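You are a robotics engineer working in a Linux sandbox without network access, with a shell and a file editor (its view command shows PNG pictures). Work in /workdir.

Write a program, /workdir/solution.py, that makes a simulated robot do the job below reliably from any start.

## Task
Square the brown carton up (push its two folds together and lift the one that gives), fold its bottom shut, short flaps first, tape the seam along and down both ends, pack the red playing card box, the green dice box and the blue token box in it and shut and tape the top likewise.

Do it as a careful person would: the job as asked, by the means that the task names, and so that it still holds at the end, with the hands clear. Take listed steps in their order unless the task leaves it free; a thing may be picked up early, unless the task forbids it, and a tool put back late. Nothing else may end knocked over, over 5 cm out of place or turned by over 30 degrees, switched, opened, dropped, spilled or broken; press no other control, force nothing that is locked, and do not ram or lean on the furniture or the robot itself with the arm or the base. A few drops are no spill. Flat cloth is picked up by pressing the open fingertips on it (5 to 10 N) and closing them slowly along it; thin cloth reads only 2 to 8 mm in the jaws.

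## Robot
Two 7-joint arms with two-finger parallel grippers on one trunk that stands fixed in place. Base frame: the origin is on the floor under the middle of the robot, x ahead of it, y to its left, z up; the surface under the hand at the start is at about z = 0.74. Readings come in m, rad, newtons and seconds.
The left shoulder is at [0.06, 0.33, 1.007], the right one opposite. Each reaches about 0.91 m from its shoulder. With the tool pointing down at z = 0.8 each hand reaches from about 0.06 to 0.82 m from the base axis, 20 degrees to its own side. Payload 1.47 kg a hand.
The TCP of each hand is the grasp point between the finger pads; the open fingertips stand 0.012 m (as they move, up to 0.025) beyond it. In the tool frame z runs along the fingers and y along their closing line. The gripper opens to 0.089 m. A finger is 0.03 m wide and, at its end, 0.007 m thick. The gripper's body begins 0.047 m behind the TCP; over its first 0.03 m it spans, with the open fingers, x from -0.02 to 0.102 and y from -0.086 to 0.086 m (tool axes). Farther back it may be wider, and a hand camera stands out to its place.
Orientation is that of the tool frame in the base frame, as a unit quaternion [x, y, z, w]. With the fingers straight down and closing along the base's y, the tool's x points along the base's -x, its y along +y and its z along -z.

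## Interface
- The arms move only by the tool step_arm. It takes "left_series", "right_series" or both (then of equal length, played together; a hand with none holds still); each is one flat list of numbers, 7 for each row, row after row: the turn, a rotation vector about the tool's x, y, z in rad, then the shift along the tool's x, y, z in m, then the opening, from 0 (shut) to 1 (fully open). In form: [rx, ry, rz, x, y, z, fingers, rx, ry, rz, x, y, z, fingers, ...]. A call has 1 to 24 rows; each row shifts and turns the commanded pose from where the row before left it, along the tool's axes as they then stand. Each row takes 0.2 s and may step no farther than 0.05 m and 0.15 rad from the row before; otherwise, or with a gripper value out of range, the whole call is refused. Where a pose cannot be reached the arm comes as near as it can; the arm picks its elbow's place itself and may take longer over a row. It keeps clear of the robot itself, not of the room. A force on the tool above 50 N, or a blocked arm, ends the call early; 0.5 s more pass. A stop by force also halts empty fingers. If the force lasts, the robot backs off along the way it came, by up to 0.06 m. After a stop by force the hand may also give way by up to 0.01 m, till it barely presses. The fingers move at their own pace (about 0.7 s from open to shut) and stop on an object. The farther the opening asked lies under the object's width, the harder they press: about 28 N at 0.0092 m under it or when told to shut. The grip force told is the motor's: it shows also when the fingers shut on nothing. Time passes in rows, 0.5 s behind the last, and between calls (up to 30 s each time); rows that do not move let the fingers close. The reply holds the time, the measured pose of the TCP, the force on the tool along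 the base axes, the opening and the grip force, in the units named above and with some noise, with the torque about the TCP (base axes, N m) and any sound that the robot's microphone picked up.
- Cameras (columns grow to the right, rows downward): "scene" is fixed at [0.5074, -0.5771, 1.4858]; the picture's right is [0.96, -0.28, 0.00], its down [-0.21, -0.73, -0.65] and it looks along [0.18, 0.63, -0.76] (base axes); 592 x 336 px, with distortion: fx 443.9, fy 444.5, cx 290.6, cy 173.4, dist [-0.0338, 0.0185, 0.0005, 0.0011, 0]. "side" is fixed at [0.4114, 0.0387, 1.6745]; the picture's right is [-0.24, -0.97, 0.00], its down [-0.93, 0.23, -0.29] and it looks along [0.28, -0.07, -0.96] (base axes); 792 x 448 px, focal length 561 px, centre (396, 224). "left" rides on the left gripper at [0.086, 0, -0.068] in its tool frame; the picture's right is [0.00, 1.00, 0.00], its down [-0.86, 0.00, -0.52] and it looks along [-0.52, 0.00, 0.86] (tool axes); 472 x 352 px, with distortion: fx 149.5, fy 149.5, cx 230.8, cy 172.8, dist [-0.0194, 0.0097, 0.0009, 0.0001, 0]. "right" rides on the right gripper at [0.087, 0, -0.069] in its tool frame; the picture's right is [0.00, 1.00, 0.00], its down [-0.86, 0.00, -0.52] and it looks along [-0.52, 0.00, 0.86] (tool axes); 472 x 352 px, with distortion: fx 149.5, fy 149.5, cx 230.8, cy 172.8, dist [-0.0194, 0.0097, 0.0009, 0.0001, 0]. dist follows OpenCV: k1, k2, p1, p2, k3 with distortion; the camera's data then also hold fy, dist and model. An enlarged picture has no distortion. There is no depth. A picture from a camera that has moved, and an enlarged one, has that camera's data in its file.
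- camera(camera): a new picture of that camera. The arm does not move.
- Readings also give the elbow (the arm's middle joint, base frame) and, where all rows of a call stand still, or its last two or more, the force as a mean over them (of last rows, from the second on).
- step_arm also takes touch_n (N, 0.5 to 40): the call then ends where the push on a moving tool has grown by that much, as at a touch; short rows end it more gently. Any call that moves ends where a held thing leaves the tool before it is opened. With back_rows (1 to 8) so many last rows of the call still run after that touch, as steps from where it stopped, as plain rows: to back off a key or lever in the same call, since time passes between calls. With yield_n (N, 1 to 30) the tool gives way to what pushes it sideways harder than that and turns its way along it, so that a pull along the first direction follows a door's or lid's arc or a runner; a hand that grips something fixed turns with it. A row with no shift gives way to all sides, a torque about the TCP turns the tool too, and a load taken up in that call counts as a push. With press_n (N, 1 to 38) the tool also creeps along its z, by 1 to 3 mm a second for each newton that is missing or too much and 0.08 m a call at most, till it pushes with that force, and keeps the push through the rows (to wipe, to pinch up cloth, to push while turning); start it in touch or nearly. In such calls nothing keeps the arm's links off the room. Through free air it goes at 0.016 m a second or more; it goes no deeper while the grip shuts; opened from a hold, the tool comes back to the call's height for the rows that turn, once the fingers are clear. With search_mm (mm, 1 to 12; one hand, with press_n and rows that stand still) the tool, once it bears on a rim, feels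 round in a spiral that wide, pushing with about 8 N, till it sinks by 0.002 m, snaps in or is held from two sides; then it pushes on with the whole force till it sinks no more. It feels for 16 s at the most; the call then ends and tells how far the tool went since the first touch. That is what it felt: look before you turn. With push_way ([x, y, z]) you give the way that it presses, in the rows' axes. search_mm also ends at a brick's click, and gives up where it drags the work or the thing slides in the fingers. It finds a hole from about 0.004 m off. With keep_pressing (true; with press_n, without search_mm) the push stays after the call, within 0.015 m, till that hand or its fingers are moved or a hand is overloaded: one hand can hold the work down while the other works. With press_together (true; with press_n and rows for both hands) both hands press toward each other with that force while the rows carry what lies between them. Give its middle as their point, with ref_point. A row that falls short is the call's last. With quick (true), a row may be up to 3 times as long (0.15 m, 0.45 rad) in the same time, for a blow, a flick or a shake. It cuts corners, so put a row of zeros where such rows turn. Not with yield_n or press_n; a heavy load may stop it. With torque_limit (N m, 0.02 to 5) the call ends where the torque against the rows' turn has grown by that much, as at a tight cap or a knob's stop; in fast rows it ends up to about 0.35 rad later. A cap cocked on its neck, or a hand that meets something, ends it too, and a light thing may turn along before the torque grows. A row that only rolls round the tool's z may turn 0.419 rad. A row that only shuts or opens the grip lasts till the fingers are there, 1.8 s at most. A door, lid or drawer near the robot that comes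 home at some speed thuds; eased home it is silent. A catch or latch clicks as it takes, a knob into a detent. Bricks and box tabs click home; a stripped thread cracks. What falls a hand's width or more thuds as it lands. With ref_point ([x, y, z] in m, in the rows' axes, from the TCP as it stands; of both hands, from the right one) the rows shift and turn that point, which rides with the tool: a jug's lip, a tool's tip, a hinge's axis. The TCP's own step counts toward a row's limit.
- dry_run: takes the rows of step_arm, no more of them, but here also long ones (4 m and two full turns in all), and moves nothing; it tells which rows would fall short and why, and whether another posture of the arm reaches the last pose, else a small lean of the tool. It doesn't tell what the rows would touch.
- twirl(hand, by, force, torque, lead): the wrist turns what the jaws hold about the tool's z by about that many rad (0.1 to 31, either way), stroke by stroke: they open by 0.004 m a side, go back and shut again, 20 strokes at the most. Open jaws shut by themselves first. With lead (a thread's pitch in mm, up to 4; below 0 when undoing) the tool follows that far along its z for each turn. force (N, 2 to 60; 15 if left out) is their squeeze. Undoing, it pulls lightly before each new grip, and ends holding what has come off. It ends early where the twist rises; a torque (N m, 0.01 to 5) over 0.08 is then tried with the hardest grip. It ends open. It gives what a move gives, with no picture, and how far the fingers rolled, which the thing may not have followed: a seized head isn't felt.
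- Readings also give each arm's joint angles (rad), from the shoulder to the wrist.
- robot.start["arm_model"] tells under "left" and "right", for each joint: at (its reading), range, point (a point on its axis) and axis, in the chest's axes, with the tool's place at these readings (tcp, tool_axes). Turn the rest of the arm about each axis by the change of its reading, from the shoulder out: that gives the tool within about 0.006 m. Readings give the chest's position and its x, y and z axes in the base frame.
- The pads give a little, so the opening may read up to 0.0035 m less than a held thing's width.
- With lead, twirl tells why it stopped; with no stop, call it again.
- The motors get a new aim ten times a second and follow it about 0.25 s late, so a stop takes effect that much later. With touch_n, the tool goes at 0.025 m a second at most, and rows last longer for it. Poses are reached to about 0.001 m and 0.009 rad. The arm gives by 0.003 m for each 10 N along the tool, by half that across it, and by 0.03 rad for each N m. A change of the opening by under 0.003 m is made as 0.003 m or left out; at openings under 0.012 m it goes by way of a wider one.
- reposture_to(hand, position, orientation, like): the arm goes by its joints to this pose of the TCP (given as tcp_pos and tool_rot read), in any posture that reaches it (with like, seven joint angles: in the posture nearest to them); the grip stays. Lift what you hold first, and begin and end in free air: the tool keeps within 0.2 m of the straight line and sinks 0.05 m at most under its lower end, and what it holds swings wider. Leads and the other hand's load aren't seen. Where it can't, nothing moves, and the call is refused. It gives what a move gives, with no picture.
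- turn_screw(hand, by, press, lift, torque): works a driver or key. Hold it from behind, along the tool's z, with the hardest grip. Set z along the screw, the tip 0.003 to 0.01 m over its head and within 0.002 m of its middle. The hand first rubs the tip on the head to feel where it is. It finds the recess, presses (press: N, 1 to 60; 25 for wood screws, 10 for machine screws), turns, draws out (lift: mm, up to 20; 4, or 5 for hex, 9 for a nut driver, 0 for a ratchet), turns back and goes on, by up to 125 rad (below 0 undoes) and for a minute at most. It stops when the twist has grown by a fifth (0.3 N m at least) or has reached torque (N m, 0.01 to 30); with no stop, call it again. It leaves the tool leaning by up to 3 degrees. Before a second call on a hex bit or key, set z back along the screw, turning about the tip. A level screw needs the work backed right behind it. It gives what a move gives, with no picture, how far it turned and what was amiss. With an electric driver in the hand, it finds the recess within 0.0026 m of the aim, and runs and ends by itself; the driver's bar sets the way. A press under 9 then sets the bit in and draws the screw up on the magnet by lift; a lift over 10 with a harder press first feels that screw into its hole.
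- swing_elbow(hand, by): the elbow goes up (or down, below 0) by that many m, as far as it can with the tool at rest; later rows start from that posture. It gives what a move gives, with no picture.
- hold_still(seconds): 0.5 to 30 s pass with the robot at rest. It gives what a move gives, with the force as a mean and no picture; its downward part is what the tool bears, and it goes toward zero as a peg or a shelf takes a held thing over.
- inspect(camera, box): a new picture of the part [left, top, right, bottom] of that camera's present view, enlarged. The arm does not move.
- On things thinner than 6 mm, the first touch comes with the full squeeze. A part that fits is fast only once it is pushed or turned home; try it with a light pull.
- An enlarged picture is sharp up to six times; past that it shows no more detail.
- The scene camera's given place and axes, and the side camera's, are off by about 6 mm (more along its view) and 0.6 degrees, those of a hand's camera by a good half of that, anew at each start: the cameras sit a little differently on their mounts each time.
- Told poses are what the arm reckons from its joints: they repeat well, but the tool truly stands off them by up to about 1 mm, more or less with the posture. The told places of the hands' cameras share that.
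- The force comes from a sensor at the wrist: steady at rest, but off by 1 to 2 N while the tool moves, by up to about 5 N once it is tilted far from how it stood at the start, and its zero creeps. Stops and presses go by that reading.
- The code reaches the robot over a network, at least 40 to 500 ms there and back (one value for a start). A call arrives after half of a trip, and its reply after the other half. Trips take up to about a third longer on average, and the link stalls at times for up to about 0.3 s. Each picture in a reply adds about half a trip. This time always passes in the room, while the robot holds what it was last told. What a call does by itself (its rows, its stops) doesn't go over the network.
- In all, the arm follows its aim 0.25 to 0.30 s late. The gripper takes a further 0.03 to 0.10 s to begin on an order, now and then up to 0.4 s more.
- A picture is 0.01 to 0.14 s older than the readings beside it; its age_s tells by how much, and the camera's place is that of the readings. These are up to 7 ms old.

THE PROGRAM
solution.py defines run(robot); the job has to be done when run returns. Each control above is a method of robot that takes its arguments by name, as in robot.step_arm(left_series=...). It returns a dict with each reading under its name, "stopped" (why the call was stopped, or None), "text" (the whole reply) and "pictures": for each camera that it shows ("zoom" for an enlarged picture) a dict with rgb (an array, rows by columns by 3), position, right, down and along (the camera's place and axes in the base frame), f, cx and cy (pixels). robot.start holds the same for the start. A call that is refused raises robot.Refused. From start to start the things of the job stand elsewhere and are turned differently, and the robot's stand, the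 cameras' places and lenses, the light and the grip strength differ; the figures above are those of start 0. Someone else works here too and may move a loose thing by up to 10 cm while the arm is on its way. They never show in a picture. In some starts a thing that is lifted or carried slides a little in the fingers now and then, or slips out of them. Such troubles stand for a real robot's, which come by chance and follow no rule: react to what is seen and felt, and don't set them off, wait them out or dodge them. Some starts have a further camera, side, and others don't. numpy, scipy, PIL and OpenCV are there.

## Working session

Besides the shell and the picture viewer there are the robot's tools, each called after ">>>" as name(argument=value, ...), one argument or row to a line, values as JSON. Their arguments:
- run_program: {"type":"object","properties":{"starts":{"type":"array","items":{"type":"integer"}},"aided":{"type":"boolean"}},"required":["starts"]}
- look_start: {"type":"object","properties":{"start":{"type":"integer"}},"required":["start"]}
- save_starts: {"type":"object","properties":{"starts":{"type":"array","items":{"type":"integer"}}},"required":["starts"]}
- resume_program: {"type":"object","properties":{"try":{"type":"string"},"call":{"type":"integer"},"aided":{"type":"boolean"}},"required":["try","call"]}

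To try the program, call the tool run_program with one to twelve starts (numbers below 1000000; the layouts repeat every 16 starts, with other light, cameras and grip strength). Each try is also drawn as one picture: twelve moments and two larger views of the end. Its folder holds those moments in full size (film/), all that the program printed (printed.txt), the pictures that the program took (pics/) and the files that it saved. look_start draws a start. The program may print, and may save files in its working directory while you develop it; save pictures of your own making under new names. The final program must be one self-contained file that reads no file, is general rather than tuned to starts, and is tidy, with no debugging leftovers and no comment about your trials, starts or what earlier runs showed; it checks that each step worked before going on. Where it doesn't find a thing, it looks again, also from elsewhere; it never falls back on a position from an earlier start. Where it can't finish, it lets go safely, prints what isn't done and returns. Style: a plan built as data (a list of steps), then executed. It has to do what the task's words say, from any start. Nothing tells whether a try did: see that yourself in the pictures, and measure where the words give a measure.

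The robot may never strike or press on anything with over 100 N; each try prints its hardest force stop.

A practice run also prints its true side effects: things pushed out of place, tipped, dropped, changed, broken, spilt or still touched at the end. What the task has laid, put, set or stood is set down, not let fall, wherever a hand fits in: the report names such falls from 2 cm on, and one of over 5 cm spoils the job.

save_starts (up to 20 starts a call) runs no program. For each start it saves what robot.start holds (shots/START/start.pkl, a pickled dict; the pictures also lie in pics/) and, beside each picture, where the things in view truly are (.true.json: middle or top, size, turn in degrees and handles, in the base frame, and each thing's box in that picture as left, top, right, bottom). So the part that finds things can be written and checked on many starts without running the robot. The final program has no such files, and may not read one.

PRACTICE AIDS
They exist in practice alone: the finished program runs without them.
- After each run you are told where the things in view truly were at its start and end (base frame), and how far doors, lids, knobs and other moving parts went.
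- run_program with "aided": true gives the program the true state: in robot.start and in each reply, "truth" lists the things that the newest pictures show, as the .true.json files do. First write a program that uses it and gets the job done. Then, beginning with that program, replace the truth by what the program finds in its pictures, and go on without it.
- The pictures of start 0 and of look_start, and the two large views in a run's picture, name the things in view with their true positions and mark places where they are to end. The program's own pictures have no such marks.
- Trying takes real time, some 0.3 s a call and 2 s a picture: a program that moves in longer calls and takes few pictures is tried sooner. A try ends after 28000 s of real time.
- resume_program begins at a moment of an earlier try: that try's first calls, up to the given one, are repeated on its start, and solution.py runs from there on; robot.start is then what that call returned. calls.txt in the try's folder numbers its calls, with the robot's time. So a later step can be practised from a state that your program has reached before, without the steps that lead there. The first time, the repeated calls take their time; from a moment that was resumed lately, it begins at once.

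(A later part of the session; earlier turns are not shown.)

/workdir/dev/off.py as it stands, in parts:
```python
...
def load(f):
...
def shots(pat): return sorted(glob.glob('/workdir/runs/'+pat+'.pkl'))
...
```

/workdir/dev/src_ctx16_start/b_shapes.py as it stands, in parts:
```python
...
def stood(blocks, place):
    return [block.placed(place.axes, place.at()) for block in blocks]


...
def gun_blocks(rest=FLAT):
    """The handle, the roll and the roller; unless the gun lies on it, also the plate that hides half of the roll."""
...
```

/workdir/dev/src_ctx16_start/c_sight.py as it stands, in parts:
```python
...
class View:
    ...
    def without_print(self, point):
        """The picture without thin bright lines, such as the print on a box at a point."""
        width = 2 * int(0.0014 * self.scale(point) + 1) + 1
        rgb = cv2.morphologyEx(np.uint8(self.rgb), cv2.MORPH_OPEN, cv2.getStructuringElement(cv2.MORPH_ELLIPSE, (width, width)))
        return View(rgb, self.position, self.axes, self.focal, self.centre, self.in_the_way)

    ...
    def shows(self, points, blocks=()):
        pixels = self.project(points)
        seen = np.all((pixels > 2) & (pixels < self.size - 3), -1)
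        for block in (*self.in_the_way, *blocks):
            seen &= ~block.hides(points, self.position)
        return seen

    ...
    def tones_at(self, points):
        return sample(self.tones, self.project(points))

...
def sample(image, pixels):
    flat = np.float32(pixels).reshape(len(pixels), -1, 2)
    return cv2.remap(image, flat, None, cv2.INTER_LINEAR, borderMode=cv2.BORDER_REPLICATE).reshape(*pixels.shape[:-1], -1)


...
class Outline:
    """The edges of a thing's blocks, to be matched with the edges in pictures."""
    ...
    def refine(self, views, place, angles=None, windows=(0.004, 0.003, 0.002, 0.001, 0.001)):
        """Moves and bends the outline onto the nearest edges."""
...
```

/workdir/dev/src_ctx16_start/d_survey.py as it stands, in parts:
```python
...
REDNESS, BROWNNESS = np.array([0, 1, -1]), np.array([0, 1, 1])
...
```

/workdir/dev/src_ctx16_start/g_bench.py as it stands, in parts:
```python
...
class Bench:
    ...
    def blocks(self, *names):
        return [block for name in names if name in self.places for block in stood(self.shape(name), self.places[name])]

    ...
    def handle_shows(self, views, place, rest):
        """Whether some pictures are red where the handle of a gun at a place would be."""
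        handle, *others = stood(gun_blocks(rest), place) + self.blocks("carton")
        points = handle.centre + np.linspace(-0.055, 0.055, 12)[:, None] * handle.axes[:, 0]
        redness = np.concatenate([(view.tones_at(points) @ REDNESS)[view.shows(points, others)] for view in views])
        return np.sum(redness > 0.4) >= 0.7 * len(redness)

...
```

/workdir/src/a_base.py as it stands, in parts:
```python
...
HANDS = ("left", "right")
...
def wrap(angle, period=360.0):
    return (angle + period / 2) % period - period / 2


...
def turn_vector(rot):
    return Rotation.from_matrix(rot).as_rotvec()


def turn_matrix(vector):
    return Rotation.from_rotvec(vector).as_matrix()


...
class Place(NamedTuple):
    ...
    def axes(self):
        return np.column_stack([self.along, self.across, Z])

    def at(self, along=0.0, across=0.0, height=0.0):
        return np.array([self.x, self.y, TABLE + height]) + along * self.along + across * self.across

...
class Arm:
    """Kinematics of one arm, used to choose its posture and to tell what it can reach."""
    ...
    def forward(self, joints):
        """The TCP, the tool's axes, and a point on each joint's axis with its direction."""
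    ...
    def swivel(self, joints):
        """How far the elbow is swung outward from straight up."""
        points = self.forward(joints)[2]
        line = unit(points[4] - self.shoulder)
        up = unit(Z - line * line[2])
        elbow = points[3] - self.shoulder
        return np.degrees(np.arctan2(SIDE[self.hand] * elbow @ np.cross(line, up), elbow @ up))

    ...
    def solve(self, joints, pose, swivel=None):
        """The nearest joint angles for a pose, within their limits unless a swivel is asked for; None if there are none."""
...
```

>>> run_program(
  starts=[104,107,110,108],
  aided=true,
)

```text
start 104: the program ran to its end; ended at 469 s after 244 calls; force stops 0; side effects: none; picture: runs/099_start104/film.png
truly, at the start (base frame, m): brown carton middle [0.566, -0.185, 0.742], turned -101.0 degrees; red playing card box middle [0.6, -0.012, 0.75], turned 71.0 degrees; brown carton inside top [0.527, -0.178, 0.813], turned -101.0 degrees; green dice box middle [0.805, -0.021, 0.758], turned -66.0 degrees; blue token box middle [0.711, 0.013, 0.756], turned 79.0 degrees; brown carton back bottom flap middle [0.46, -0.307, 0.751], turned to 0.0 degrees (shut 90.0, open 0.0); brown carton back wall middle [0.54, -0.322, 0.751], turned to 178.0 degrees (shut 90.0, open 0.0); brown carton back top flap middle [0.62, -0.337, 0.751], turned to 0.0 degrees (shut 90.0, open 0.0); brown carton front bottom flap middle [0.486, -0.17, 0.742], turned to 0.0 degrees (shut 90.0, open 0.0); brown carton left bottom flap middle [0.495, -0.141, 0.748], turned to 0.0 degrees (shut 90.0, open 0.0); brown carton left wall middle [0.571, -0.155, 0.748], turned to 2.0 degrees (shut 90.0, open 0.0); red tape gun middle [0.585, -0.622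, 0.769], turned -5.0 degrees; brown carton front top flap middle [0.645, -0.2, 0.742], turned to 0.0 degrees (shut 90.0, open 0.0); brown carton left top flap middle [0.647, -0.17, 0.748], turned to 0.0 degrees (shut 90.0, open 0.0)
truly, at the end (base frame, m): brown carton middle [0.565, -0.267, 0.787], turned -87.0 degrees; red playing card box middle [0.6, -0.012, 0.75], turned 71.0 degrees; brown carton inside top [0.493, -0.272, 0.748], turned -87.0 degrees; green dice box middle [0.805, -0.021, 0.758], turned -66.0 degrees; blue token box middle [0.711, 0.013, 0.756], turned 79.0 degrees; brown carton right top flap middle [0.499, -0.372, 0.865], turned to -0.0 degrees (shut 90.0, open 0.0); brown carton left top flap middle [0.487, -0.169, 0.865], turned to 0.0 degrees (shut 90.0, open 0.0); brown carton back top flap middle [0.422, -0.273, 0.869], turned to 1.3 degrees (shut 90.0, open 0.0); brown carton right wall middle [0.499, -0.372, 0.787], turned to 91.2 degrees (shut 90.0, open 0.0); brown carton front top flap middle [0.565, -0.267, 0.869], turned to 0.1 degrees (shut 90.0, open 0.0); brown carton left wall middle [0.487, -0.169, 0.787], turned to 91.2 degrees (shut 90.0, open 0.0); brown carton back wall middle [0.421, -0.273, 0.787], turned to 88.8 degrees (shut 90.0, open 0.0); brown carton left bottom flap middle [0.488, -0.204, 0.746], turned to 89.9 degrees (shut 90.0, open 0.0); brown carton back bottom flap middle [0.457, -0.271, 0.742], turned to 90.3 degrees (shut 90.0, open 0.0); brown carton front bottom flap middle [0.529, -0.27, 0.742], turned to 90.3 degrees (shut 90.0, open 0.0); red tape gun middle [0.587, -0.622, 0.769], turned -5.0 degrees
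truly, parts that move: brown carton back bottom flap turns from 90 (shut) to 0 (open) degrees: 0 at the start, 0 to 90.3 on the way, 90.3 at the end; brown carton back wall turns from 90 (shut) to 0 (open) degrees: 178 at the start, 45.1 to 178 on the way, 88.8 at the end; brown carton back top flap turns from 90 (shut) to 0 (open) degrees: 0 at the start, -0.3 to 3.5 on the way, 1.3 at the end; brown carton front bottom flap turns from 90 (shut) to 0 (open) degrees: 0 at the start, 0 to 90.4 on the way, 90.3 at the end; brown carton left bottom flap turns from 90 (shut) to 0 (open) degrees: 0 at the start, 0 to 165.5 on the way, 89.9 at the end; brown carton left wall turns from 90 (shut) to 0 (open) degrees: 2 at the start, 2 to 134.9 on the way, 91.2 at the end; brown carton front top flap turns from 90 (shut) to 0 (open) degrees: 0 at the start, -1.5 to 1.7 on the way, 0.1 at the end; brown carton left top flap turns from 90 (shut) to 0 (open) degrees: 0 at the start, 0 to 0 on the way, 0 at the end
0@0 1@14 2@22 3@22 4@35 5@65 6@90 7@102 8@113 9@125 10@182 11@196 12@201 13@222 14@244 t 468 real 1318

start 107: the program ran to its end; ended at 430 s after 249 calls; force stops 0; side effects: none; picture: runs/099_start107/film.png
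truly, at the start (base frame, m): red playing card box middle [0.428, -0.037, 0.75], turned 155.0 degrees; brown carton inside top [0.642, -0.154, 0.813], turned -91.0 degrees; green dice box middle [0.652, 0.015, 0.758], turned 151.0 degrees; blue token box middle [0.779, 0.001, 0.756], turned -75.0 degrees; brown carton left bottom flap middle [0.604, -0.123, 0.748], turned to 0.0 degrees (shut 90.0, open 0.0); brown carton back bottom flap middle [0.597, -0.293, 0.751], turned to 0.0 degrees (shut 90.0, open 0.0); brown carton front bottom flap middle [0.6, -0.153, 0.742], turned to 0.0 degrees (shut 90.0, open 0.0); brown carton left wall middle [0.682, -0.125, 0.748], turned to 2.0 degrees (shut 90.0, open 0.0); brown carton back wall middle [0.679, -0.295, 0.751], turned to 178.0 degrees (shut 90.0, open 0.0); brown carton left top flap middle [0.759, -0.126, 0.748], turned to 0.0 degrees (shut 90.0, open 0.0)
truly, at the end (base frame, m): brown carton middle [0.537, -0.237, 0.787], turned -81.0 degrees; red playing card box middle [0.428, -0.037, 0.75], turned 155.0 degrees; brown carton inside top [0.466, -0.248, 0.748], turned -81.0 degrees; green dice box middle [0.652, 0.015, 0.758], turned 151.0 degrees; blue token box middle [0.779, 0.001, 0.756], turned -75.0 degrees; brown carton right top flap middle [0.482, -0.347, 0.865], turned to 0.0 degrees (shut 90.0, open 0.0); brown carton left top flap middle [0.45, -0.146, 0.865], turned to -0.0 degrees (shut 90.0, open 0.0); brown carton right wall middle [0.482, -0.348, 0.787], turned to 90.8 degrees (shut 90.0, open 0.0); brown carton back top flap middle [0.395, -0.257, 0.869], turned to 0.9 degrees (shut 90.0, open 0.0); brown carton front top flap middle [0.537, -0.237, 0.869], turned to 0.0 degrees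 (shut 90.0, open 0.0); brown carton left wall middle [0.45, -0.146, 0.787], turned to 90.8 degrees (shut 90.0, open 0.0); brown carton right bottom flap middle [0.477, -0.312, 0.746], turned to 89.9 degrees (shut 90.0, open 0.0); brown carton back wall middle [0.395, -0.257, 0.787], turned to 89.2 degrees (shut 90.0, open 0.0); brown carton left bottom flap middle [0.455, -0.182, 0.746], turned to 89.9 degrees (shut 90.0, open 0.0); red tape gun middle [0.564, -0.542, 0.769], turned -4.0 degrees; brown carton front bottom flap middle [0.502, -0.242, 0.742], turned to 90.3 degrees (shut 90.0, open 0.0)
truly, parts that move: brown carton left bottom flap turns from 90 (shut) to 0 (open) degrees: 0 at the start, 0 to 165.8 on the way, 89.9 at the end; brown carton back bottom flap turns from 90 (shut) to 0 (open) degrees: 0 at the start, 0 to 90.3 on the way, 90.3 at the end; brown carton front bottom flap turns from 90 (shut) to 0 (open) degrees: 0 at the start, 0 to 90.4 on the way, 90.3 at the end; brown carton left wall turns from 90 (shut) to 0 (open) degrees: 2 at the start, 2 to 135 on the way, 90.8 at the end; brown carton back wall turns from 90 (shut) to 0 (open) degrees: 178 at the start, 45 to 178 on the way, 89.2 at the end; brown carton left top flap turns from 90 (shut) to 0 (open) degrees: 0 at the start, 0 to 0 on the way, -0 at the end; brown carton back top flap turns from 90 (shut) to 0 (open) degrees: 0 at the start, 0 to 2.7 on the way, 0.9 at the end; brown carton front top flap turns from 90 (shut) to 0 (open) degrees: 0 at the start, -1 to 1.1 on the way, 0 at the end
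0@0 1@14 2@22 3@22 4@37 5@68 6@92 7@104 8@115 9@127 10@187 11@202 12@207 13@228 14@249 t 430 real 1296

start 110: the program ran to its end; ended at 439 s after 243 calls; force stops 0; side effects: none; picture: runs/099_start110/film.png
truly, at the start (base frame, m): brown carton middle [0.485, -0.122, 0.742], turned -60.0 degrees; red playing card box middle [0.495, 0.088, 0.75], turned 79.0 degrees; brown carton inside top [0.451, -0.141, 0.813], turned -60.0 degrees; green dice box middle [0.609, 0.093, 0.758], turned -105.0 degrees; blue token box middle [0.709, 0.042, 0.756], turned 151.0 degrees; brown carton back bottom flap middle [0.484, -0.283, 0.751], turned to 0.0 degrees (shut 90.0, open 0.0); brown carton front bottom flap middle [0.415, -0.162, 0.742], turned to 0.0 degrees (shut 90.0, open 0.0); brown carton left bottom flap middle [0.403, -0.134, 0.748], turned to 0.0 degrees (shut 90.0, open 0.0); brown carton back wall middle [0.555, -0.243, 0.751], turned to 178.0 degrees (shut 90.0, open 0.0); brown carton left top flap middle [0.537, -0.057, 0.748], turned to 0.0 degrees (shut 90.0, open 0.0); brown carton left wall middle [0.47, -0.095, 0.748], turned to 2.0 degrees (shut 90.0, open 0.0); brown carton front top flap middle [0.556, -0.081, 0.742], turned to 0.0 degrees (shut 90.0, open 0.0); brown carton back top flap middle [0.625, -0.203, 0.751], turned to 0.0 degrees (shut 90.0, open 0.0); red tape gun middle [0.568, -0.526, 0.769], turned -6.0 degrees
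truly, at the end (base frame, m): brown carton middle [0.523, -0.189, 0.787], turned -76.0 degrees; red playing card box middle [0.495, 0.088, 0.75], turned 79.0 degrees; brown carton inside top [0.454, -0.206, 0.748], turned -76.0 degrees; green dice box middle [0.609, 0.093, 0.758], turned -105.0 degrees; blue token box middle [0.709, 0.042, 0.756], turned 151.0 degrees; brown carton right top flap middle [0.477, -0.304, 0.865], turned to -0.0 degrees (shut 90.0, open 0.0); brown carton left top flap middle [0.429, -0.106, 0.865], turned to -0.0 degrees (shut 90.0, open 0.0); brown carton right wall middle [0.477, -0.304, 0.787], turned to 91.1 degrees (shut 90.0, open 0.0); brown carton front top flap middle [0.523, -0.189, 0.869], turned to 0.1 degrees (shut 90.0, open 0.0); brown carton back top flap middle [0.384, -0.22, 0.869], turned to 1.3 degrees (shut 90.0, open 0.0); brown carton left wall middle [0.429, -0.106, 0.787], turned to 91.1 degrees (shut 90.0, open 0.0); brown carton right bottom flap middle [0.469, -0.269, 0.746], turned to 90.0 degrees (shut 90.0, open 0.0); brown carton back wall middle [0.383, -0.22, 0.787], turned to 88.9 degrees (shut 90.0, open 0.0); brown carton left bottom flap middle [0.437, -0.141, 0.746], turned to 90.0 degrees (shut 90.0, open 0.0); brown carton front bottom flap middle [0.489, -0.198, 0.742], turned to 90.3 degrees (shut 90.0, open 0.0); brown carton back bottom flap middle [0.418, -0.212, 0.742], turned to 90.3 degrees (shut 90.0, open 0.0)
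truly, parts that move: brown carton back bottom flap turns from 90 (shut) to 0 (open) degrees: 0 at the start, 0 to 90.4 on the way, 90.3 at the end; brown carton front bottom flap turns from 90 (shut) to 0 (open) degrees: 0 at the start, 0 to 90.4 on the way, 90.3 at the end; brown carton left bottom flap turns from 90 (shut) to 0 (open) degrees: 0 at the start, 0 to 164.2 on the way, 90 at the end; brown carton back wall turns from 90 (shut) to 0 (open) degrees: 178 at the start, 45 to 178 on the way, 88.9 at the end; brown carton left top flap turns from 90 (shut) to 0 (open) degrees: 0 at the start, 0 to 0 on the way, -0 at the end; brown carton left wall turns from 90 (shut) to 0 (open) degrees: 2 at the start, 2 to 135 on the way, 91.1 at the end; brown carton front top flap turns from 90 (shut) to 0 (open) degrees: 0 at the start, -0.2 to 1.6 on the way, 0.1 at the end; brown carton back top flap turns from 90 (shut) to 0 (open) degrees: 0 at the start, -0.2 to 2.3 on the way, 1.3 at the end
0@0 1@14 2@22 3@22 4@35 5@70 6@92 7@104 8@115 9@127 10@183 11@197 12@202 13@222 14@243 t 439 real 1290

start 108: the program ran to its end; ended at 426 s after 236 calls; force stops 0; side effects: none; picture: runs/099_start108/film.png
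truly, at the start (base frame, m): brown carton middle [0.565, -0.1, 0.742], turned -63.0 degrees; red playing card box middle [0.437, 0.129, 0.75], turned 11.0 degrees; brown carton inside top [0.53, -0.119, 0.813], turned -63.0 degrees; green dice box middle [0.557, 0.087, 0.758], turned 60.0 degrees; blue token box middle [0.654, 0.13, 0.756], turned -141.0 degrees; brown carton left bottom flap middle [0.482, -0.109, 0.748], turned to 0.0 degrees (shut 90.0, open 0.0); brown carton front bottom flap middle [0.493, -0.138, 0.742], turned to 0.0 degrees (shut 90.0, open 0.0); brown carton left wall middle [0.551, -0.074, 0.748], turned to 2.0 degrees (shut 90.0, open 0.0); brown carton back bottom flap middle [0.557, -0.262, 0.751], turned to 0.0 degrees (shut 90.0, open 0.0); brown carton back wall middle [0.629, -0.225, 0.751], turned to 178.0 degrees (shut 90.0, open 0.0); brown carton left top flap middle [0.62, -0.038, 0.748], turned to 0.0 degrees (shut 90.0, open 0.0); brown carton front top flap middle [0.637, -0.063, 0.742], turned to 0.0 degrees (shut 90.0, open 0.0); brown carton back top flap middle [0.702, -0.187, 0.751], turned to 0.0 degrees (shut 90.0, open 0.0); red tape gun middle [0.658, -0.417, 0.769], turned -3.0 degrees
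truly, at the end (base frame, m): brown carton middle [0.534, -0.185, 0.787], turned -77.0 degrees; red playing card box middle [0.437, 0.129, 0.75], turned 11.0 degrees; brown carton inside top [0.465, -0.201, 0.748], turned -77.0 degrees; green dice box middle [0.557, 0.087, 0.758], turned 60.0 degrees; blue token box middle [0.654, 0.13, 0.756], turned -141.0 degrees; brown carton right top flap middle [0.487, -0.299, 0.865], turned to -0.0 degrees (shut 90.0, open 0.0); brown carton left top flap middle [0.441, -0.1, 0.865], turned to -0.0 degrees (shut 90.0, open 0.0); brown carton right wall middle [0.487, -0.299, 0.787], turned to 90.9 degrees (shut 90.0, open 0.0); brown carton back top flap middle [0.394, -0.214, 0.869], turned to 0.6 degrees (shut 90.0, open 0.0); brown carton front top flap middle [0.534, -0.185, 0.869], turned to 0.5 degrees (shut 90.0, open 0.0); brown carton left wall middle [0.441, -0.1, 0.787], turned to 90.9 degrees (shut 90.0, open 0.0); brown carton right bottom flap middle [0.48, -0.264, 0.746], turned to 90.0 degrees (shut 90.0, open 0.0); brown carton back wall middle [0.394, -0.214, 0.787], turned to 89.1 degrees (shut 90.0, open 0.0); brown carton left bottom flap middle [0.449, -0.135, 0.746], turned to 90.0 degrees (shut 90.0, open 0.0); brown carton front bottom flap middle [0.5, -0.193, 0.742], turned to 90.3 degrees (shut 90.0, open 0.0); brown carton back bottom flap middle [0.429, -0.206, 0.742], turned to 90.3 degrees (shut 90.0, open 0.0)
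truly, parts that move: brown carton left bottom flap turns from 90 (shut) to 0 (open) degrees: 0 at the start, 0 to 164.4 on the way, 90 at the end; brown carton front bottom flap turns from 90 (shut) to 0 (open) degrees: 0 at the start, 0 to 90.4 on the way, 90.3 at the end; brown carton left wall turns from 90 (shut) to 0 (open) degrees: 2 at the start, 2 to 134.6 on the way, 90.9 at the end; brown carton back bottom flap turns from 90 (shut) to 0 (open) degrees: 0 at the start, 0 to 90.4 on the way, 90.3 at the end; brown carton back wall turns from 90 (shut) to 0 (open) degrees: 178 at the start, 45.4 to 178 on the way, 89.1 at the end; brown carton left top flap turns from 90 (shut) to 0 (open) degrees: 0 at the start, 0 to 0 on the way, -0 at the end; brown carton front top flap turns from 90 (shut) to 0 (open) degrees: 0 at the start, 0 to 1.3 on the way, 0.5 at the end; brown carton back top flap turns from 90 (shut) to 0 (open) degrees: 0 at the start, -0.1 to 1.2 on the way, 0.6 at the end
0@0 1@14 2@22 3@22 4@36 5@65 6@88 7@100 8@111 9@123 10@176 11@189 12@194 13@214 14@236 t 426 real 1254
```

```bash
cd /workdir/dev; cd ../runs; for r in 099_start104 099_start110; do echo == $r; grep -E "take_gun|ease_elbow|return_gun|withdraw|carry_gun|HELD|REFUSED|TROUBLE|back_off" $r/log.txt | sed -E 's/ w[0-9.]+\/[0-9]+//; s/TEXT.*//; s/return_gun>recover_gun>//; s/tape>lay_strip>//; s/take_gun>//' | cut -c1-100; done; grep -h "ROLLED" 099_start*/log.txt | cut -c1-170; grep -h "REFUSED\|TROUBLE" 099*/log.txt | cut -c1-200
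```

```text
== 099_start104
114 t232 grasp_gun>rise R F[-0.1 -1.6 -2. ] e0.9 sw-8 q[0.3 1.5 1.1] 
115 t239 grasp_gun>approach R F[-1.5 -1.6  1.2] e217.7 sw43 q[-0.5  0.5 -0.2] 
116 t240 grasp_gun>approach R F[-1.5 -1.6  1.1] e1.0 sw41 q[-0.5  0.4 -0.2] 
117 t242 grasp_gun R F[-1.2 -1.7  0.6] e0.8 sw33 q[-0.6 -0.  -0.3] 
119 t244 grasp_gun R F[-1.4 -2.   1. ] e1.0 sw28 q[-0.6 -0.2 -0.3] 
121 t248 grasp_gun>seize_gun R F[-1.5 -1.5  1.3] e0.6 sw26 q[-0.6 -0.4 -0.4] 
122 t250 grasp_gun>seize_gun R F[-1.5 -1.9  1.5] e0.7 sw26 q[-0.6 -0.4 -0.4] 
123 t252 grasp_gun R F[-1.1 -1.9 -3.1] e1.0 sw26 q[-0.6 -0.4 -0.4] 
124 t257 carry_gun R F[-1.1 -3.6 -3.9] e2.0 sw20 q[-1.1  1.3 -1.1] 
125 t260 carry_gun R F[-1.7 -2.7 -2.7] e1.8 sw-8 q[-0.8  0.  -2.1] 
126 HELD gun slip [ 1.7  2.7 -2.5] [-0.  -0.7 -0.5] err [ 0.7 -3.  -1.9]
127 t262 carry_gun R F[-1.7 -2.6 -3.3] e1.1 sw-9 q[-0.8  0.  -2.1] 
128 t263 ease_elbow R F[-1.8 -2.9 -3.3] e0.5 sw-1 q[-1.1  0.1 -1.9] 
129 t265 ease_elbow R F[-1.7 -2.5 -2.8] e0.4 sw6 q[-1.3  0.3 -1.8] 
130 t266 ease_elbow R F[-1.7 -2.6 -2.8] e0.7 sw14 q[-1.4  0.4 -1.7] 
174 t347 back_off R F[ 0.5  0.5 -0.1] e0.6 sw-0 q[-1.1  1.1 -2. ] 
175 HELD gun slip [ 1.5  1.4 -1.7] [-0.   0.4  0.4] err [ 1.7 -0.8 -1.2]
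176 t349 withdraw_gun R F[ 0.7  0.5 -0.2] e0.6 sw-2 q[-1.   1.3 -2.2] 
177 t353 withdraw_gun R F[ 1.   1.2 -0.7] e2.1 sw48 q[-0.8  0.8 -2.9] 
178 t359 withdraw_gun R F[ 0.6  0.9 -0.7] e1.8 sw25 q[-1.1  0.4 -2.3] 
179 t363 withdraw_gun R F[ 0.3  0.2 -0.5] e2.6 sw11 q[-1.3  0.3 -1.8] 
183 HELD gun slip [ 2.1  2.  -2.9] [-0.  -0.2 -0.5] err [ 1.3 -2.1 -2.3]
184 t373 carry_gun_home R F[ 0.8  0.4 -0.7] e0.5 sw3 q[-1.2  0.2 -1.8] 
185 t374 carry_gun_home R F[ 0.6  0.1 -0.4] e0.1 sw-5 q[-0.9  0.1 -2.1] 
186 t380 carry_gun_home R F[ 1.8  0.4 -3.2] e0.4 sw22 q[-0.4  1.4 -0.4] 
187 t382 carry_gun_home R F[ 1.2  1.2 -0.4] e0.8 sw34 q[-0.2 -0.3 -0.8] 
188 HELD gun slip [ 0.4  0.4 -2.4] [-0.   0.9  0.2] err [ 1.6 -0.3 -1.3]
189 t385 carry_gun_home R F[ 1.2  1.1 -0.7] e1.4 sw34 q[-0.2 -0.4 -0.8] 
190 t387 carry_gun_home R F[1.2 1.4 0.5] e8.6 sw35 q[-0.2 -0.4 -0.8] 
191 t388 carry_gun_home R F[0.7 0.9 3.7] e0.8 sw35 q[-0.2 -0.4 -0.8] 
192 t390 carry_gun_home R F[0.9 0.9 3.7] e1.2 sw30 q[-0.2 -0.  -0.6] 
194 t393 return_gun>rise R F[0.9 1.1 3.7] e3.3 sw31 q[-0.2  0.4 -0.5] 
195 t396 return_gun>approach>reposture R F[2.5 1.1 0.9] e216.0 sw23 q[-0.1  1.5  1.4] 
196 t398 return_gun>approach R F[2.3 1.1 0.8] e0.6 sw23 q[-0.1  1.5  1.4] 
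== 099_start110
116 t222 grasp_gun>rise R F[0.  0.5 0. ] e0.7 sw6 q[0.2 1.5 1.2] 
117 t228 grasp_gun>approach R F[-0.2  0.2 -0.3] e188.1 sw43 q[-0.7  0.5  0.1] 
118 t230 grasp_gun>approach R F[-0.1  0.1  0.2] e0.4 sw41 q[-0.8  0.4  0.1] 
119 t231 grasp_gun R F[-0.3  0.2  0.1] e1.1 sw19 q[-0.8 -0.2  0.1] 
121 t233 grasp_gun R F[-0.4  0.5 -0.3] e0.7 sw16 q[-0.5 -0.5 -0.2] 
123 t237 grasp_gun>seize_gun R F[-0.5  0.2  0. ] e1.0 sw19 q[-0.3 -0.7 -0.4] 
124 t238 grasp_gun>seize_gun R F[-0.1 -0.3  0.1] e1.0 sw19 q[-0.3 -0.7 -0.4] 
125 t240 grasp_gun R F[-0.2  0.1 -4.1] e1.2 sw18 q[-0.3 -0.6 -0.4] 
126 t245 carry_gun R F[-0.2 -0.1 -4.3] e1.3 sw23 q[-1.1  1.4 -1. ] 
127 t248 carry_gun R F[-0.3 -0.1 -4.3] e1.1 sw-7 q[-0.7  0.  -2.3] 
128 HELD gun slip [ 2.   2.3 -3.7] [-0.   0.5  0.5] err [ 1.2 -2.2 -2.7]
129 t250 carry_gun R F[-0.5  0.1 -4.1] e1.0 sw-5 q[-0.6  0.  -2.4] 
130 t251 ease_elbow R F[-0.2  0.1 -3.8] e0.6 sw2 q[-1.   0.1 -2. ] 
131 t253 ease_elbow R F[-0.3  0.1 -4.1] e0.7 sw10 q[-1.3  0.2 -1.9] 
132 t254 ease_elbow R F[-0.4  0.  -4. ] e1.3 sw17 q[-1.4  0.3 -1.8] 
133 t255 ease_elbow R F[-0.5 -0.1 -4.1] e0.3 sw24 q[-1.5  0.4 -1.8] 
176 t329 back_off R F[ 0.   0.2 -0.1] e0.6 sw-2 q[-1.   1.1 -2. ] 
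177 HELD gun slip [ 1.1  0.5 -1.9] [-0.   1.6  0.1] err [ 0.9 -0.4 -0.8]
178 t331 withdraw_gun R F[ 0.   0.2 -0.2] e1.0 sw-3 q[-0.9  1.3 -2.2] 
179 t335 withdraw_gun R F[ 0.   0.2 -0.3] e1.1 sw58 q[-0.8  0.9 -2.9] 
180 t340 withdraw_gun R F[-0.3  0.3 -0.1] e1.3 sw36 q[-1.1  0.6 -2.4] 
181 t344 withdraw_gun R F[ 0.   0.2 -0.4] e1.5 sw19 q[-1.3  0.4 -1.9] 
184 HELD gun slip [ 2.3  1.9 -3.6] [ 0.   0.7 -0.4] err [ 1.  -2.  -2.6]
185 t352 carry_gun_home R F[-0.1  0.2 -0.3] e0.3 sw11 q[-1.2  0.3 -2. ] 
186 t353 carry_gun_home R F[-0.1  0.4 -0.5] e0.7 sw3 q[-1.   0.1 -2.1] 
187 t355 carry_gun_home R F[ 0.   0.1 -0.3] e0.7 sw-5 q[-0.6  0.1 -2.4] 
188 t360 carry_gun_home R F[ 0.2  0.8 -0.1] e0.7 sw33 q[-0.6  1.6 -0.2] 
189 t363 carry_gun_home R F[ 0.4  0.5 -0.5] e1.2 sw19 q[-0.4 -0.6 -0.4] 
190 HELD gun slip [ 1.1  0.1 -2.1] [ 0.   1.3 -0. ] err [1.  0.5 0. ]
191 t365 carry_gun_home R F[ 0.   0.2 -0.5] e1.0 sw19 q[-0.3 -0.6 -0.4] 
192 t367 carry_gun_home R F[0.5 0.2 1.1] e8.5 sw20 q[-0.3 -0.7 -0.4] 
193 t368 carry_gun_home R F[0.  0.1 3.7] e1.2 sw20 q[-0.3 -0.7 -0.4] 
194 t370 carry_gun_home R F[0.2 0.5 3.7] e3.3 sw18 q[-0.9 -0.2  0.3] 
196 t373 return_gun>rise R F[0.1 0.1 3.7] e6.5 sw45 q[-0.8  0.5  0.2] 
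197 t377 return_gun>approach R F[0.1 0.5 3.5] e7.7 sw1 q[0.2 1.6 1.1] 
83 ROLLED [('left wall', [0.49, -0.167, 0.866]), ('right wall', [0.492, -0.371, 0.871]), ('right top flap', [0.492, -0.372, 0.793])]
216 ROLLED [('left wall', [0.49, -0.167, 0.822]), ('right wall', [0.493, -0.371, 0.826]), ('right top flap', [0.415, -0.372, 0.824])]
237 ROLLED [('left wall', [0.492, -0.167, 0.801]), ('right wall', [0.495, -0.371, 0.801]), ('right top flap', [0.479, -0.371, 0.877])]
85 ROLLED [('left wall', [0.451, -0.145, 0.867]), ('right wall', [0.481, -0.346, 0.868]), ('right top flap', [0.481, -0.347, 0.79])]
222 ROLLED [('left wall', [0.453, -0.145, 0.821]), ('right wall', [0.48, -0.347, 0.824]), ('right top flap', [0.403, -0.357, 0.824])]
242 ROLLED [('left wall', [0.452, -0.145, 0.798]), ('right wall', [0.479, -0.347, 0.798]), ('right top flap', [0.474, -0.348, 0.875])]
81 ROLLED [('left wall', [0.442, -0.099, 0.867]), ('right top flap', [0.484, -0.299, 0.791]), ('right wall', [0.484, -0.298, 0.868])]
208 ROLLED [('left wall', [0.445, -0.099, 0.821]), ('right top flap', [0.41, -0.314, 0.825]), ('right wall', [0.485, -0.298, 0.825])]
229 ROLLED [('left wall', [0.445, -0.099, 0.795]), ('right top flap', [0.477, -0.3, 0.873]), ('right wall', [0.485, -0.298, 0.796])]
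85 ROLLED [('left wall', [0.431, -0.105, 0.865]), ('right wall', [0.474, -0.304, 0.869]), ('right top flap', [0.474, -0.305, 0.792])]
216 ROLLED [('left wall', [0.433, -0.104, 0.822]), ('right wall', [0.475, -0.303, 0.825]), ('right top flap', [0.4, -0.319, 0.825])]
236 ROLLED [('left wall', [0.432, -0.104, 0.795]), ('right wall', [0.475, -0.303, 0.796]), ('right top flap', [0.466, -0.305, 0.873])]
```

```bash
cd /workdir/dev; cat > t_w.py <<'E'
from off import *
from scipy.optimize import minimize
D=[]
for f in sorted(glob.glob('/workdir/runs/*/rec.pkl')):
    m,R=pickle.load(open(f,'rb')); arms={h:Arm(h,m[h],np.array([0,0,1.007])) for h in HANDS}
    for h,q0,rows,q1,w in R:
        if np.abs(q1-q0).max()>0.3: D.append((arms[h],q0,np.reshape(rows,(-1,7)),q1,w))
print(len(D))
def pred(d,W):
    arm,q,rows,q1,w=d; p,R=arm.forward(q)[:2]
    for r in rows:
        p,R=p+R@r[3:6],R@turn_matrix(r[:3])
        for k in range(3):
            pos,rot,P,A=arm.forward(q); e=np.r_[p-pos,.3*turn_vector(R@rot.T)]
            if np.linalg.norm(e)<1e-3: break
            J=np.vstack([np.cross(A,pos-P).T,.3*A.T])*W; q=q+W*(J.T@np.linalg.solve(J@J.T+1e-4*np.eye(6),e))
    return q
def errs(W,D=D): return np.array([wrap(d[0].swivel(pred(d,W))-d[0].swivel(d[3])) for d in D])
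if __name__=='__main__':
    base=np.array([wrap(d[0].swivel(d[1])-d[0].swivel(d[3])) for d in D]); print('const swivel',np.sqrt(np.mean(base**2)))
    for W in ([1]*7,[.5,.5,.5,1,1,1,1],[.5,.5,.5,.5,1,1,1],[.7,.7,.7,.7,1,1,1],[.5,.5,1,1,1,1,1]):
        e=errs(np.array(W)); print(W,np.sqrt(np.mean(e**2)),np.abs(e).max())
    e=errs(np.ones(7))
    for i in np.argsort(-abs(e))[:10]: print(D[i][4],np.round(D[i][1],1),np.round(D[i][3],1),np.round(pred(D[i],np.ones(7)),1),round(e[i]))
E
python t_w.py
```

```text
295
const swivel 18.195923055311138
[1, 1, 1, 1, 1, 1, 1] 2.2693181967961307 36.109075718069164
[0.5, 0.5, 0.5, 1, 1, 1, 1] 6.453442232993056 38.98896780344603
[0.5, 0.5, 0.5, 0.5, 1, 1, 1] 6.432594367497562 39.67386273949205
[0.7, 0.7, 0.7, 0.7, 1, 1, 1] 3.6415257260160723 22.55644259312581
[0.5, 0.5, 1, 1, 1, 1, 1] 5.6039298939001245 39.18775754120372
fold_long_flaps>bend_flaps>view_carton [ 1.9 -0.3 -1.8  1.9  0.3  1.2  1.4] [ 1.7  0.3 -2.   1.9  0.5  1.5  0.9] [ 1.2 -0.3 -1.2  1.9 -0.   1.4  1.4] 36
fold_short_flaps>bend_flaps>approach [-0.1  0.   1.   1.9  0.1  1.1  1.4] [-0.3  0.4  1.3  1.7 -0.3  1.  -0.4] [-0.3  0.3  1.3  1.7 -0.2  1.  -0.4] -5
roll>view_carton>stand_by [ 2.  -0.6 -2.1  1.4  0.1  1.8  1.4] [ 1.7  0.2 -2.   1.9  0.4  1.5  1. ] [ 1.6  0.3 -1.9  1.9  0.5  1.5  0.9] -4
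make_room>view_carton>stand_by [-0.  -0.  -0.4  1.7 -0.   1.5  1.1] [ 0.1  0.6 -0.4  1.4  0.5  1.3  1.2] [ 0.   0.6 -0.3  1.4  0.4  1.3  1.3] 3
return_gun>recover_gun>carry_gun_home [-0.7 -0.3  0.3  2.6 -0.7  0.1 -2.3] [-0.9  0.6  0.8  1.5 -0.4  1.4 -0.3] [-1.   0.6  0.8  1.5 -0.5  1.4 -0.3] 3
tape>lay_strip>withdraw_gun [ 0.9 -0.2  0.1  2.1 -0.9  1.3 -2.2] [ 0.9 -1.  -0.8  2.4 -0.9  0.9 -2.9] [ 0.8 -1.  -0.7  2.4 -0.8  0.8 -2.9] -3
take_gun>carry_gun><genexpr> [-1.3  0.6  0.6  2.6 -0.4 -0.6 -0.4] [-0.8  0.5  0.9  1.8 -1.1  1.5 -1. ] [-0.8  0.5  1.   1.8 -1.2  1.5 -1. ] 2
return_gun>recover_gun>carry_gun_home [-0.5 -0.3  0.2  2.6 -0.9  0.1 -2.1] [-0.4  0.7  0.4  1.1 -0.3  1.6 -0.3] [-0.4  0.7  0.5  1.1 -0.4  1.6 -0.2] 2
return_gun>recover_gun>carry_gun_home [-0.6 -0.3  0.3  2.6 -0.6  0.1 -2.4] [-0.9  0.7  0.9  1.3 -0.6  1.6 -0.2] [-1.   0.7  1.   1.3 -0.6  1.6 -0.2] 2
find_carton><genexpr> [ 0.7  0.1 -0.1  1.5  0.   1.5  2.2] [ 0.8  0.4 -0.1  1.2  0.1  1.5  2.1] [ 0.7  0.4 -0.1  1.2  0.   1.5  2.2] 2
```

```bash
cd /workdir/dev; cat off.py | head -40; grep -E "SIGHT|TROUBLE" ../runs/097_start104/log.txt | tail -22 | cut -c1-170; grep -c "SIGHT gun" ../runs/0[6-9]*/log.txt | awk -F: '$2>0' | wc -l
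```

```text
"""offline helpers: from off import *"""
import glob,pickle,time,sys
exec(''.join(open(f).read() for f in sorted(glob.glob('/workdir/src/*.py'))))
exec(open('/workdir/dev/truth.py').read())
_h=open('/workdir/dev/harness.py').read(); exec(_h[_h.index('def rich'):_h.index('def fresh')])
np.set_printoptions(precision=4, suppress=True, linewidth=170)
def load(f):
    d=rich(pickle.load(open(f,'rb')))
    if 'bench' in d:
        b=Bench(object.__new__(Rig)); b.__dict__.update(d['bench']); b.rig.lost=set(); d['bench']=b; return d
    V=[]
    for v in d['views']:
        w=View(v['rgb'],v['position'],v['axes'],v['focal'],v['centre']-0.5,hand_blocks(Pose(*v['pose']))[1:])
        w.pose=Pose(*v['pose']); w.hand=v.get('hand'); V.append(w)
    d['views']=V; return d
def shots(pat): return sorted(glob.glob('/workdir/runs/'+pat+'.pkl'))
def tplace(T,k):
    if k=='flat':
        if 'brown carton' in T: k='brown carton'
        else:
            p=Place(*T['inside']['top'][:2],T['inside']['yaw']); return p.shifted(0,0.0395)
    k=NAMES.get(k,k)
    return Place(*T[k]['centre'][:2],T[k]['yaw'])
def draw(view,o=None,place=None,angles=None,k=1,col=(0,255,255)):
    im=cv2.resize(np.ascontiguousarray(view.rgb[...,::-1]).astype(np.uint8),None,fx=k,fy=k,interpolation=cv2.INTER_CUBIC)
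    if o is not None:
        B,P,_=o.placed(place,o.angles if angles is None else angles)
        for p in view.project(P[view.shows(P,B)]): cv2.circle(im,tuple(int(x) for x in np.round(((p+0.5)*k-0.5)*16)),16,col,-1,cv2.LINE_AA,4)
    return im
def mont(ims,cols=2,out='/workdir/m.png'):
    h=max(i.shape[0] for i in ims); w=max(i.shape[1] for i in ims); R=(len(ims)+cols-1)//cols; M=np.zeros((h*R,w*cols,3),np.uint8)
    for n,i in enumerate(ims): M[n//cols*h:n//cols*h+i.shape[0],n%cols*w:n%cols*w+i.shape[1]]=i
    cv2.imwrite(out,M)
def show_fit(d,k=1,fit=None):
    b=d['bench']; f=fit or d['fit']; a=b.angles.copy(); a[list(d['args'][2])]=f.angles
    o=Outline(lambda:carton_blocks(b.stance,a[0],a[1:],b.lower))
    return [draw(v,o,f.place,k=k) for v in d['views']]
cv2.setNumThreads(1)
117 SIGHT gun True rest0 [ 0.586 -0.622 -4.853] err 1.0 0.4 0.1
119 SIGHT gun True rest0 [ 0.586 -0.621 -4.91 ] err 0.8 0.8 0.1
123 TROUBLE Failure('the tape gun is not between the fingers') check_holds:855<play:842<move:821<_mv2:2445<take_gun:1923
127 SIGHT gun False rest0 [ 0.586 -0.622 -4.853] err ?
132 SIGHT gun True rest1 [  0.801  -0.438 188.432] err 39.5 24.0 106.4
133 TROUBLE Failure('a hand cannot reach its place') approach:927<hang_gun:1809<recover_gun:1895<take_gun:1908
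136 SIGHT gun False rest1 [  0.801  -0.438 188.432] err 39.5 24.0 106.4
141 SIGHT gun False rest0 [  0.776  -0.437 170.   ] err 14.2 25.4 88.0
142 SIGHT gun False rest0 [  0.856  -0.777 120.   ] err 94.2 -314.6 38.0
146 SIGHT gun True rest0 [  0.778  -0.469 116.898] err 16.5 -6.7 34.9
147 TROUBLE Failure('a hand cannot reach its place') approach:927<hang_gun:1809<recover_gun:1895<take_gun:1908
31
```

```bash
cd /workdir; sed -n 1,231p src/c_sight.py | grep -n "def \|class " ; sed -n '/def refine/,/^def corrected/p' src/c_sight.py | head -70
```

```text
5:class View:
8:    def __init__(self, rgb, position, axes, focal, centre, in_the_way=()):
17:    def of(cls, picture):
22:    def size(self):
25:    def placed(self, rot, shift):
29:    def without_print(self, point):
35:    def only(self, hues):
40:    def project(self, points):
44:    def scale(self, point):
47:    def shows(self, points, blocks=()):
55:    def tones(self):
61:    def unhidden(self):
70:    def tones_at(self, points):
73:    def edge_maps(self, blur):
87:def sample(image, pixels):
92:class Fit(NamedTuple):
99:class Outline:
102:    def __init__(self, build, angles=(), spacing=0.008):
109:    def placed(self, place, angles):
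115:    def scores(self, views, maps, place, angles, shifts):
129:    def search(self, views, guess, reach, turn, step=0.004, turn_step=3, shapes=None):
143:    def bend(self, views, place, choices):
152:    def matches(self, view, place, angles, window):
172:    def refine(self, views, place, angles=None, windows=(0.004, 0.003, 0.002, 0.001, 0.001)):
179:            def misses(change):
199:def edge_normals(view, points, tangents):
204:def corrected(view, pose, error):
210:def mount_errors(shots, outline):
214:    def meaning(state):
219:    def misses(state):
    def refine(self, views, place, angles=None, windows=(0.004, 0.003, 0.002, 0.001, 0.001)):
        """Moves and bends the outline onto the nearest edges."""
        state = np.r_[place, self.angles if angles is None else angles]
        units = np.r_[0.001, 0.001, 0.5, np.ones(len(state) - 3)]
        for window in windows:
            matched = [self.matches(view, Place(*state[:3]), state[3:], window) for view in views]

            def misses(change):
                changed = state + change * units
                points = self.placed(Place(*changed[:3]), changed[3:])[1]
                return np.concatenate([((view.project(points[seen]) - pixels) * normals).sum(1)
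                                       for view, (seen, pixels, normals, _) in zip(views, matched)])

            weights = np.concatenate([match[3] for match in matched])
            miss = misses(0)
            slopes = np.array([misses(change) - miss for change in np.eye(len(state))]).T
            change = np.zeros(len(state))
            for scale in (4, 2, 1, 1):
                trust = weights / (1 + ((miss + slopes @ change) / scale) ** 2)
                stiffness = slopes.T @ (slopes * trust[:, None]) + 0.05 * np.eye(len(state))
                change = -np.linalg.solve(stiffness, slopes.T @ (trust * miss))
            state = state + change * units
        close = np.abs(miss + slopes @ change) < max(1.5, 0.001 * views[0].scale(place.at()))
        support = np.sum(weights * close) / max(len(weights), 30)
        return Fit(Place(*state[:3]), state[3:], support)


def edge_normals(view, points, tangents):
    along = view.project(points + 0.001 * tangents) - view.project(points)
    return along[:, ::-1] * (1, -1) / (np.linalg.norm(along, axis=1, keepdims=True) + 1e-9)


def corrected(view, pose, error):
```

```bash
cd /workdir/dev; cat > t_false.py <<'E'
from off import *
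import random
fs=shots('0[6-9]*/shot_*_gun'); out=[]
lostruns=('063','072','073','074','079','08','090','091','092','093','096','097')
fs=[f for f in fs if f.split('/')[3].startswith(lostruns)]+random.Random(1).sample([f for f in fs if not f.split('/')[3].startswith(lostruns)],8)
k=int(sys.argv[1])
for f in fs[k::2]:
    d=load(f); b=d['bench']; T=d['truth'].get('red tape gun')
    if not T or 'gun' not in b.places: continue
    rest=b.rests['gun'] if not hasattr(b,'tipped') else int('gun' in b.tipped)
    if rest>1: continue
    v=[d['views'][0].without_print(b.places['gun'].at())]; v[0].in_the_way+=b.blocks('carton')[:8]
    o=Outline(partial(gun_blocks,rest),spacing=.005); fit=o.refine(v,b.places['gun'])
    handle,*others=stood(gun_blocks(rest),fit.place); pts=handle.centre+np.linspace(-.055,.055,12)[:,None]*handle.axes[:,0]
    red=(v[0].tones_at(pts)@REDNESS)[v[0].shows(pts,others)]
    ro=Outline(lambda:gun_blocks(rest)[1:2]+gun_blocks(rest)[3:],spacing=.005); rf=ro.refine(v,fit.place,windows=(.001,))
    if fit.support>.45 and b.handle_shows(v,fit.place,rest):
        print(f.split('/')[3],f[-12:-8],'rest',rest,'tilt',T.get('tilt'),'z %.3f'%T['centre'][2],'err %.0f'%(1e3*np.hypot(*(np.array(T['centre'][:2])-fit.place[:2]))),'sup %.2f roll %.2f red %d/%d'%(fit.support,rf.support,np.sum(red>.4),len(red)))
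E
export OMP_NUM_THREADS=1; (python t_false.py 0 > /tmp/a.txt 2>&1 & python t_false.py 1 > /tmp/b.txt 2>&1; wait); cat /tmp/a.txt /tmp/b.txt | sort -k12 -n | head -24;  cat /tmp/a.txt /tmp/b.txt | wc -l;  cat /tmp/a.txt /tmp/b.txt | awk '$10>10'
```

```text
                               ~^^^^^^^^^
                               ~^^^^^^^^^
    d=load(f); b=d['bench']; T=d['truth'].get('red tape gun')
    d=load(f); b=d['bench']; T=d['truth'].get('red tape gun')
  File "/workdir/dev/t_false.py", line 8, in <module>
  File "/workdir/dev/t_false.py", line 8, in <module>
KeyError: 'truth'
KeyError: 'truth'
Traceback (most recent call last):
Traceback (most recent call last):
10
```

```bash
cd /workdir/dev; sed -i "s/d\['truth'\]/d['T']/" t_false.py; export OMP_NUM_THREADS=1; (python t_false.py 0 > /tmp/a.txt 2>&1 & python t_false.py 1 > /tmp/b.txt 2>&1; wait); cat /tmp/a.txt /tmp/b.txt | sort -k12 -n | head -24;  cat /tmp/a.txt /tmp/b.txt | wc -l;  cat /tmp/a.txt /tmp/b.txt | awk '$10>10'
```

```text
097_start104 0136 rest 1 tilt 90 z 0.827 err 45 sup 0.45 roll 0.57 red 8/8
092_start90 0153 rest 1 tilt 90 z 0.827 err 661 sup 0.49 roll 0.48 red 9/11
084_start90 0282 rest 1 tilt 90 z 0.789 err 530 sup 0.50 roll 0.46 red 8/11
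089_start93 0419 rest 1 tilt 140 z 0.789 err 10 sup 0.50 roll 0.33 red 11/12
084_start90 0337 rest 1 tilt 90 z 0.789 err 573 sup 0.52 roll 0.52 red 9/11
089_start93 0422 rest 1 tilt 140 z 0.789 err 7 sup 0.56 roll 0.33 red 12/12
089_start93 0429 rest 1 tilt 140 z 0.789 err 5 sup 0.56 roll 0.20 red 12/12
089_start93 0432 rest 1 tilt 140 z 0.789 err 3 sup 0.65 roll 0.33 red 12/12
060_start10 0146 rest 1 tilt 176 z 0.769 err 9 sup 0.70 roll 0.08 red 12/12
063_start10 0126 rest 1 tilt 178 z 0.769 err 1 sup 0.76 roll 0.92 red 12/12
090_start93 0424 rest 1 tilt 177 z 0.772 err 2 sup 0.83 roll 0.90 red 11/12
090_start93 0427 rest 1 tilt 177 z 0.772 err 1 sup 0.85 roll 0.87 red 12/12
062_start10 0122 rest 1 tilt 178 z 0.768 err 4 sup 0.87 roll 0.97 red 9/9
063_start10 0122 rest 1 tilt 177 z 0.769 err 4 sup 0.87 roll 0.97 red 9/9
097_start104 0117 rest 0 tilt 0 z 0.769 err 1 sup 0.94 roll 0.96 red 11/11
096_start104 0019 rest 0 tilt 0 z 0.769 err 3 sup 0.95 roll 0.99 red 12/12
099_start107 0019 rest 0 tilt 0 z 0.769 err 1 sup 0.95 roll 0.99 red 12/12
097_start104 0119 rest 0 tilt 0 z 0.769 err 1 sup 0.96 roll 0.98 red 9/9
062_start10 0131 rest 1 tilt 178 z 0.768 err 3 sup 0.99 roll 0.33 red 4/4
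19
084_start90 0337 rest 1 tilt 90 z 0.789 err 573 sup 0.52 roll 0.52 red 9/11
084_start90 0282 rest 1 tilt 90 z 0.789 err 530 sup 0.50 roll 0.46 red 8/11
092_start90 0153 rest 1 tilt 90 z 0.827 err 661 sup 0.49 roll 0.48 red 9/11
097_start104 0136 rest 1 tilt 90 z 0.827 err 45 sup 0.45 roll 0.57 red 8/8
```

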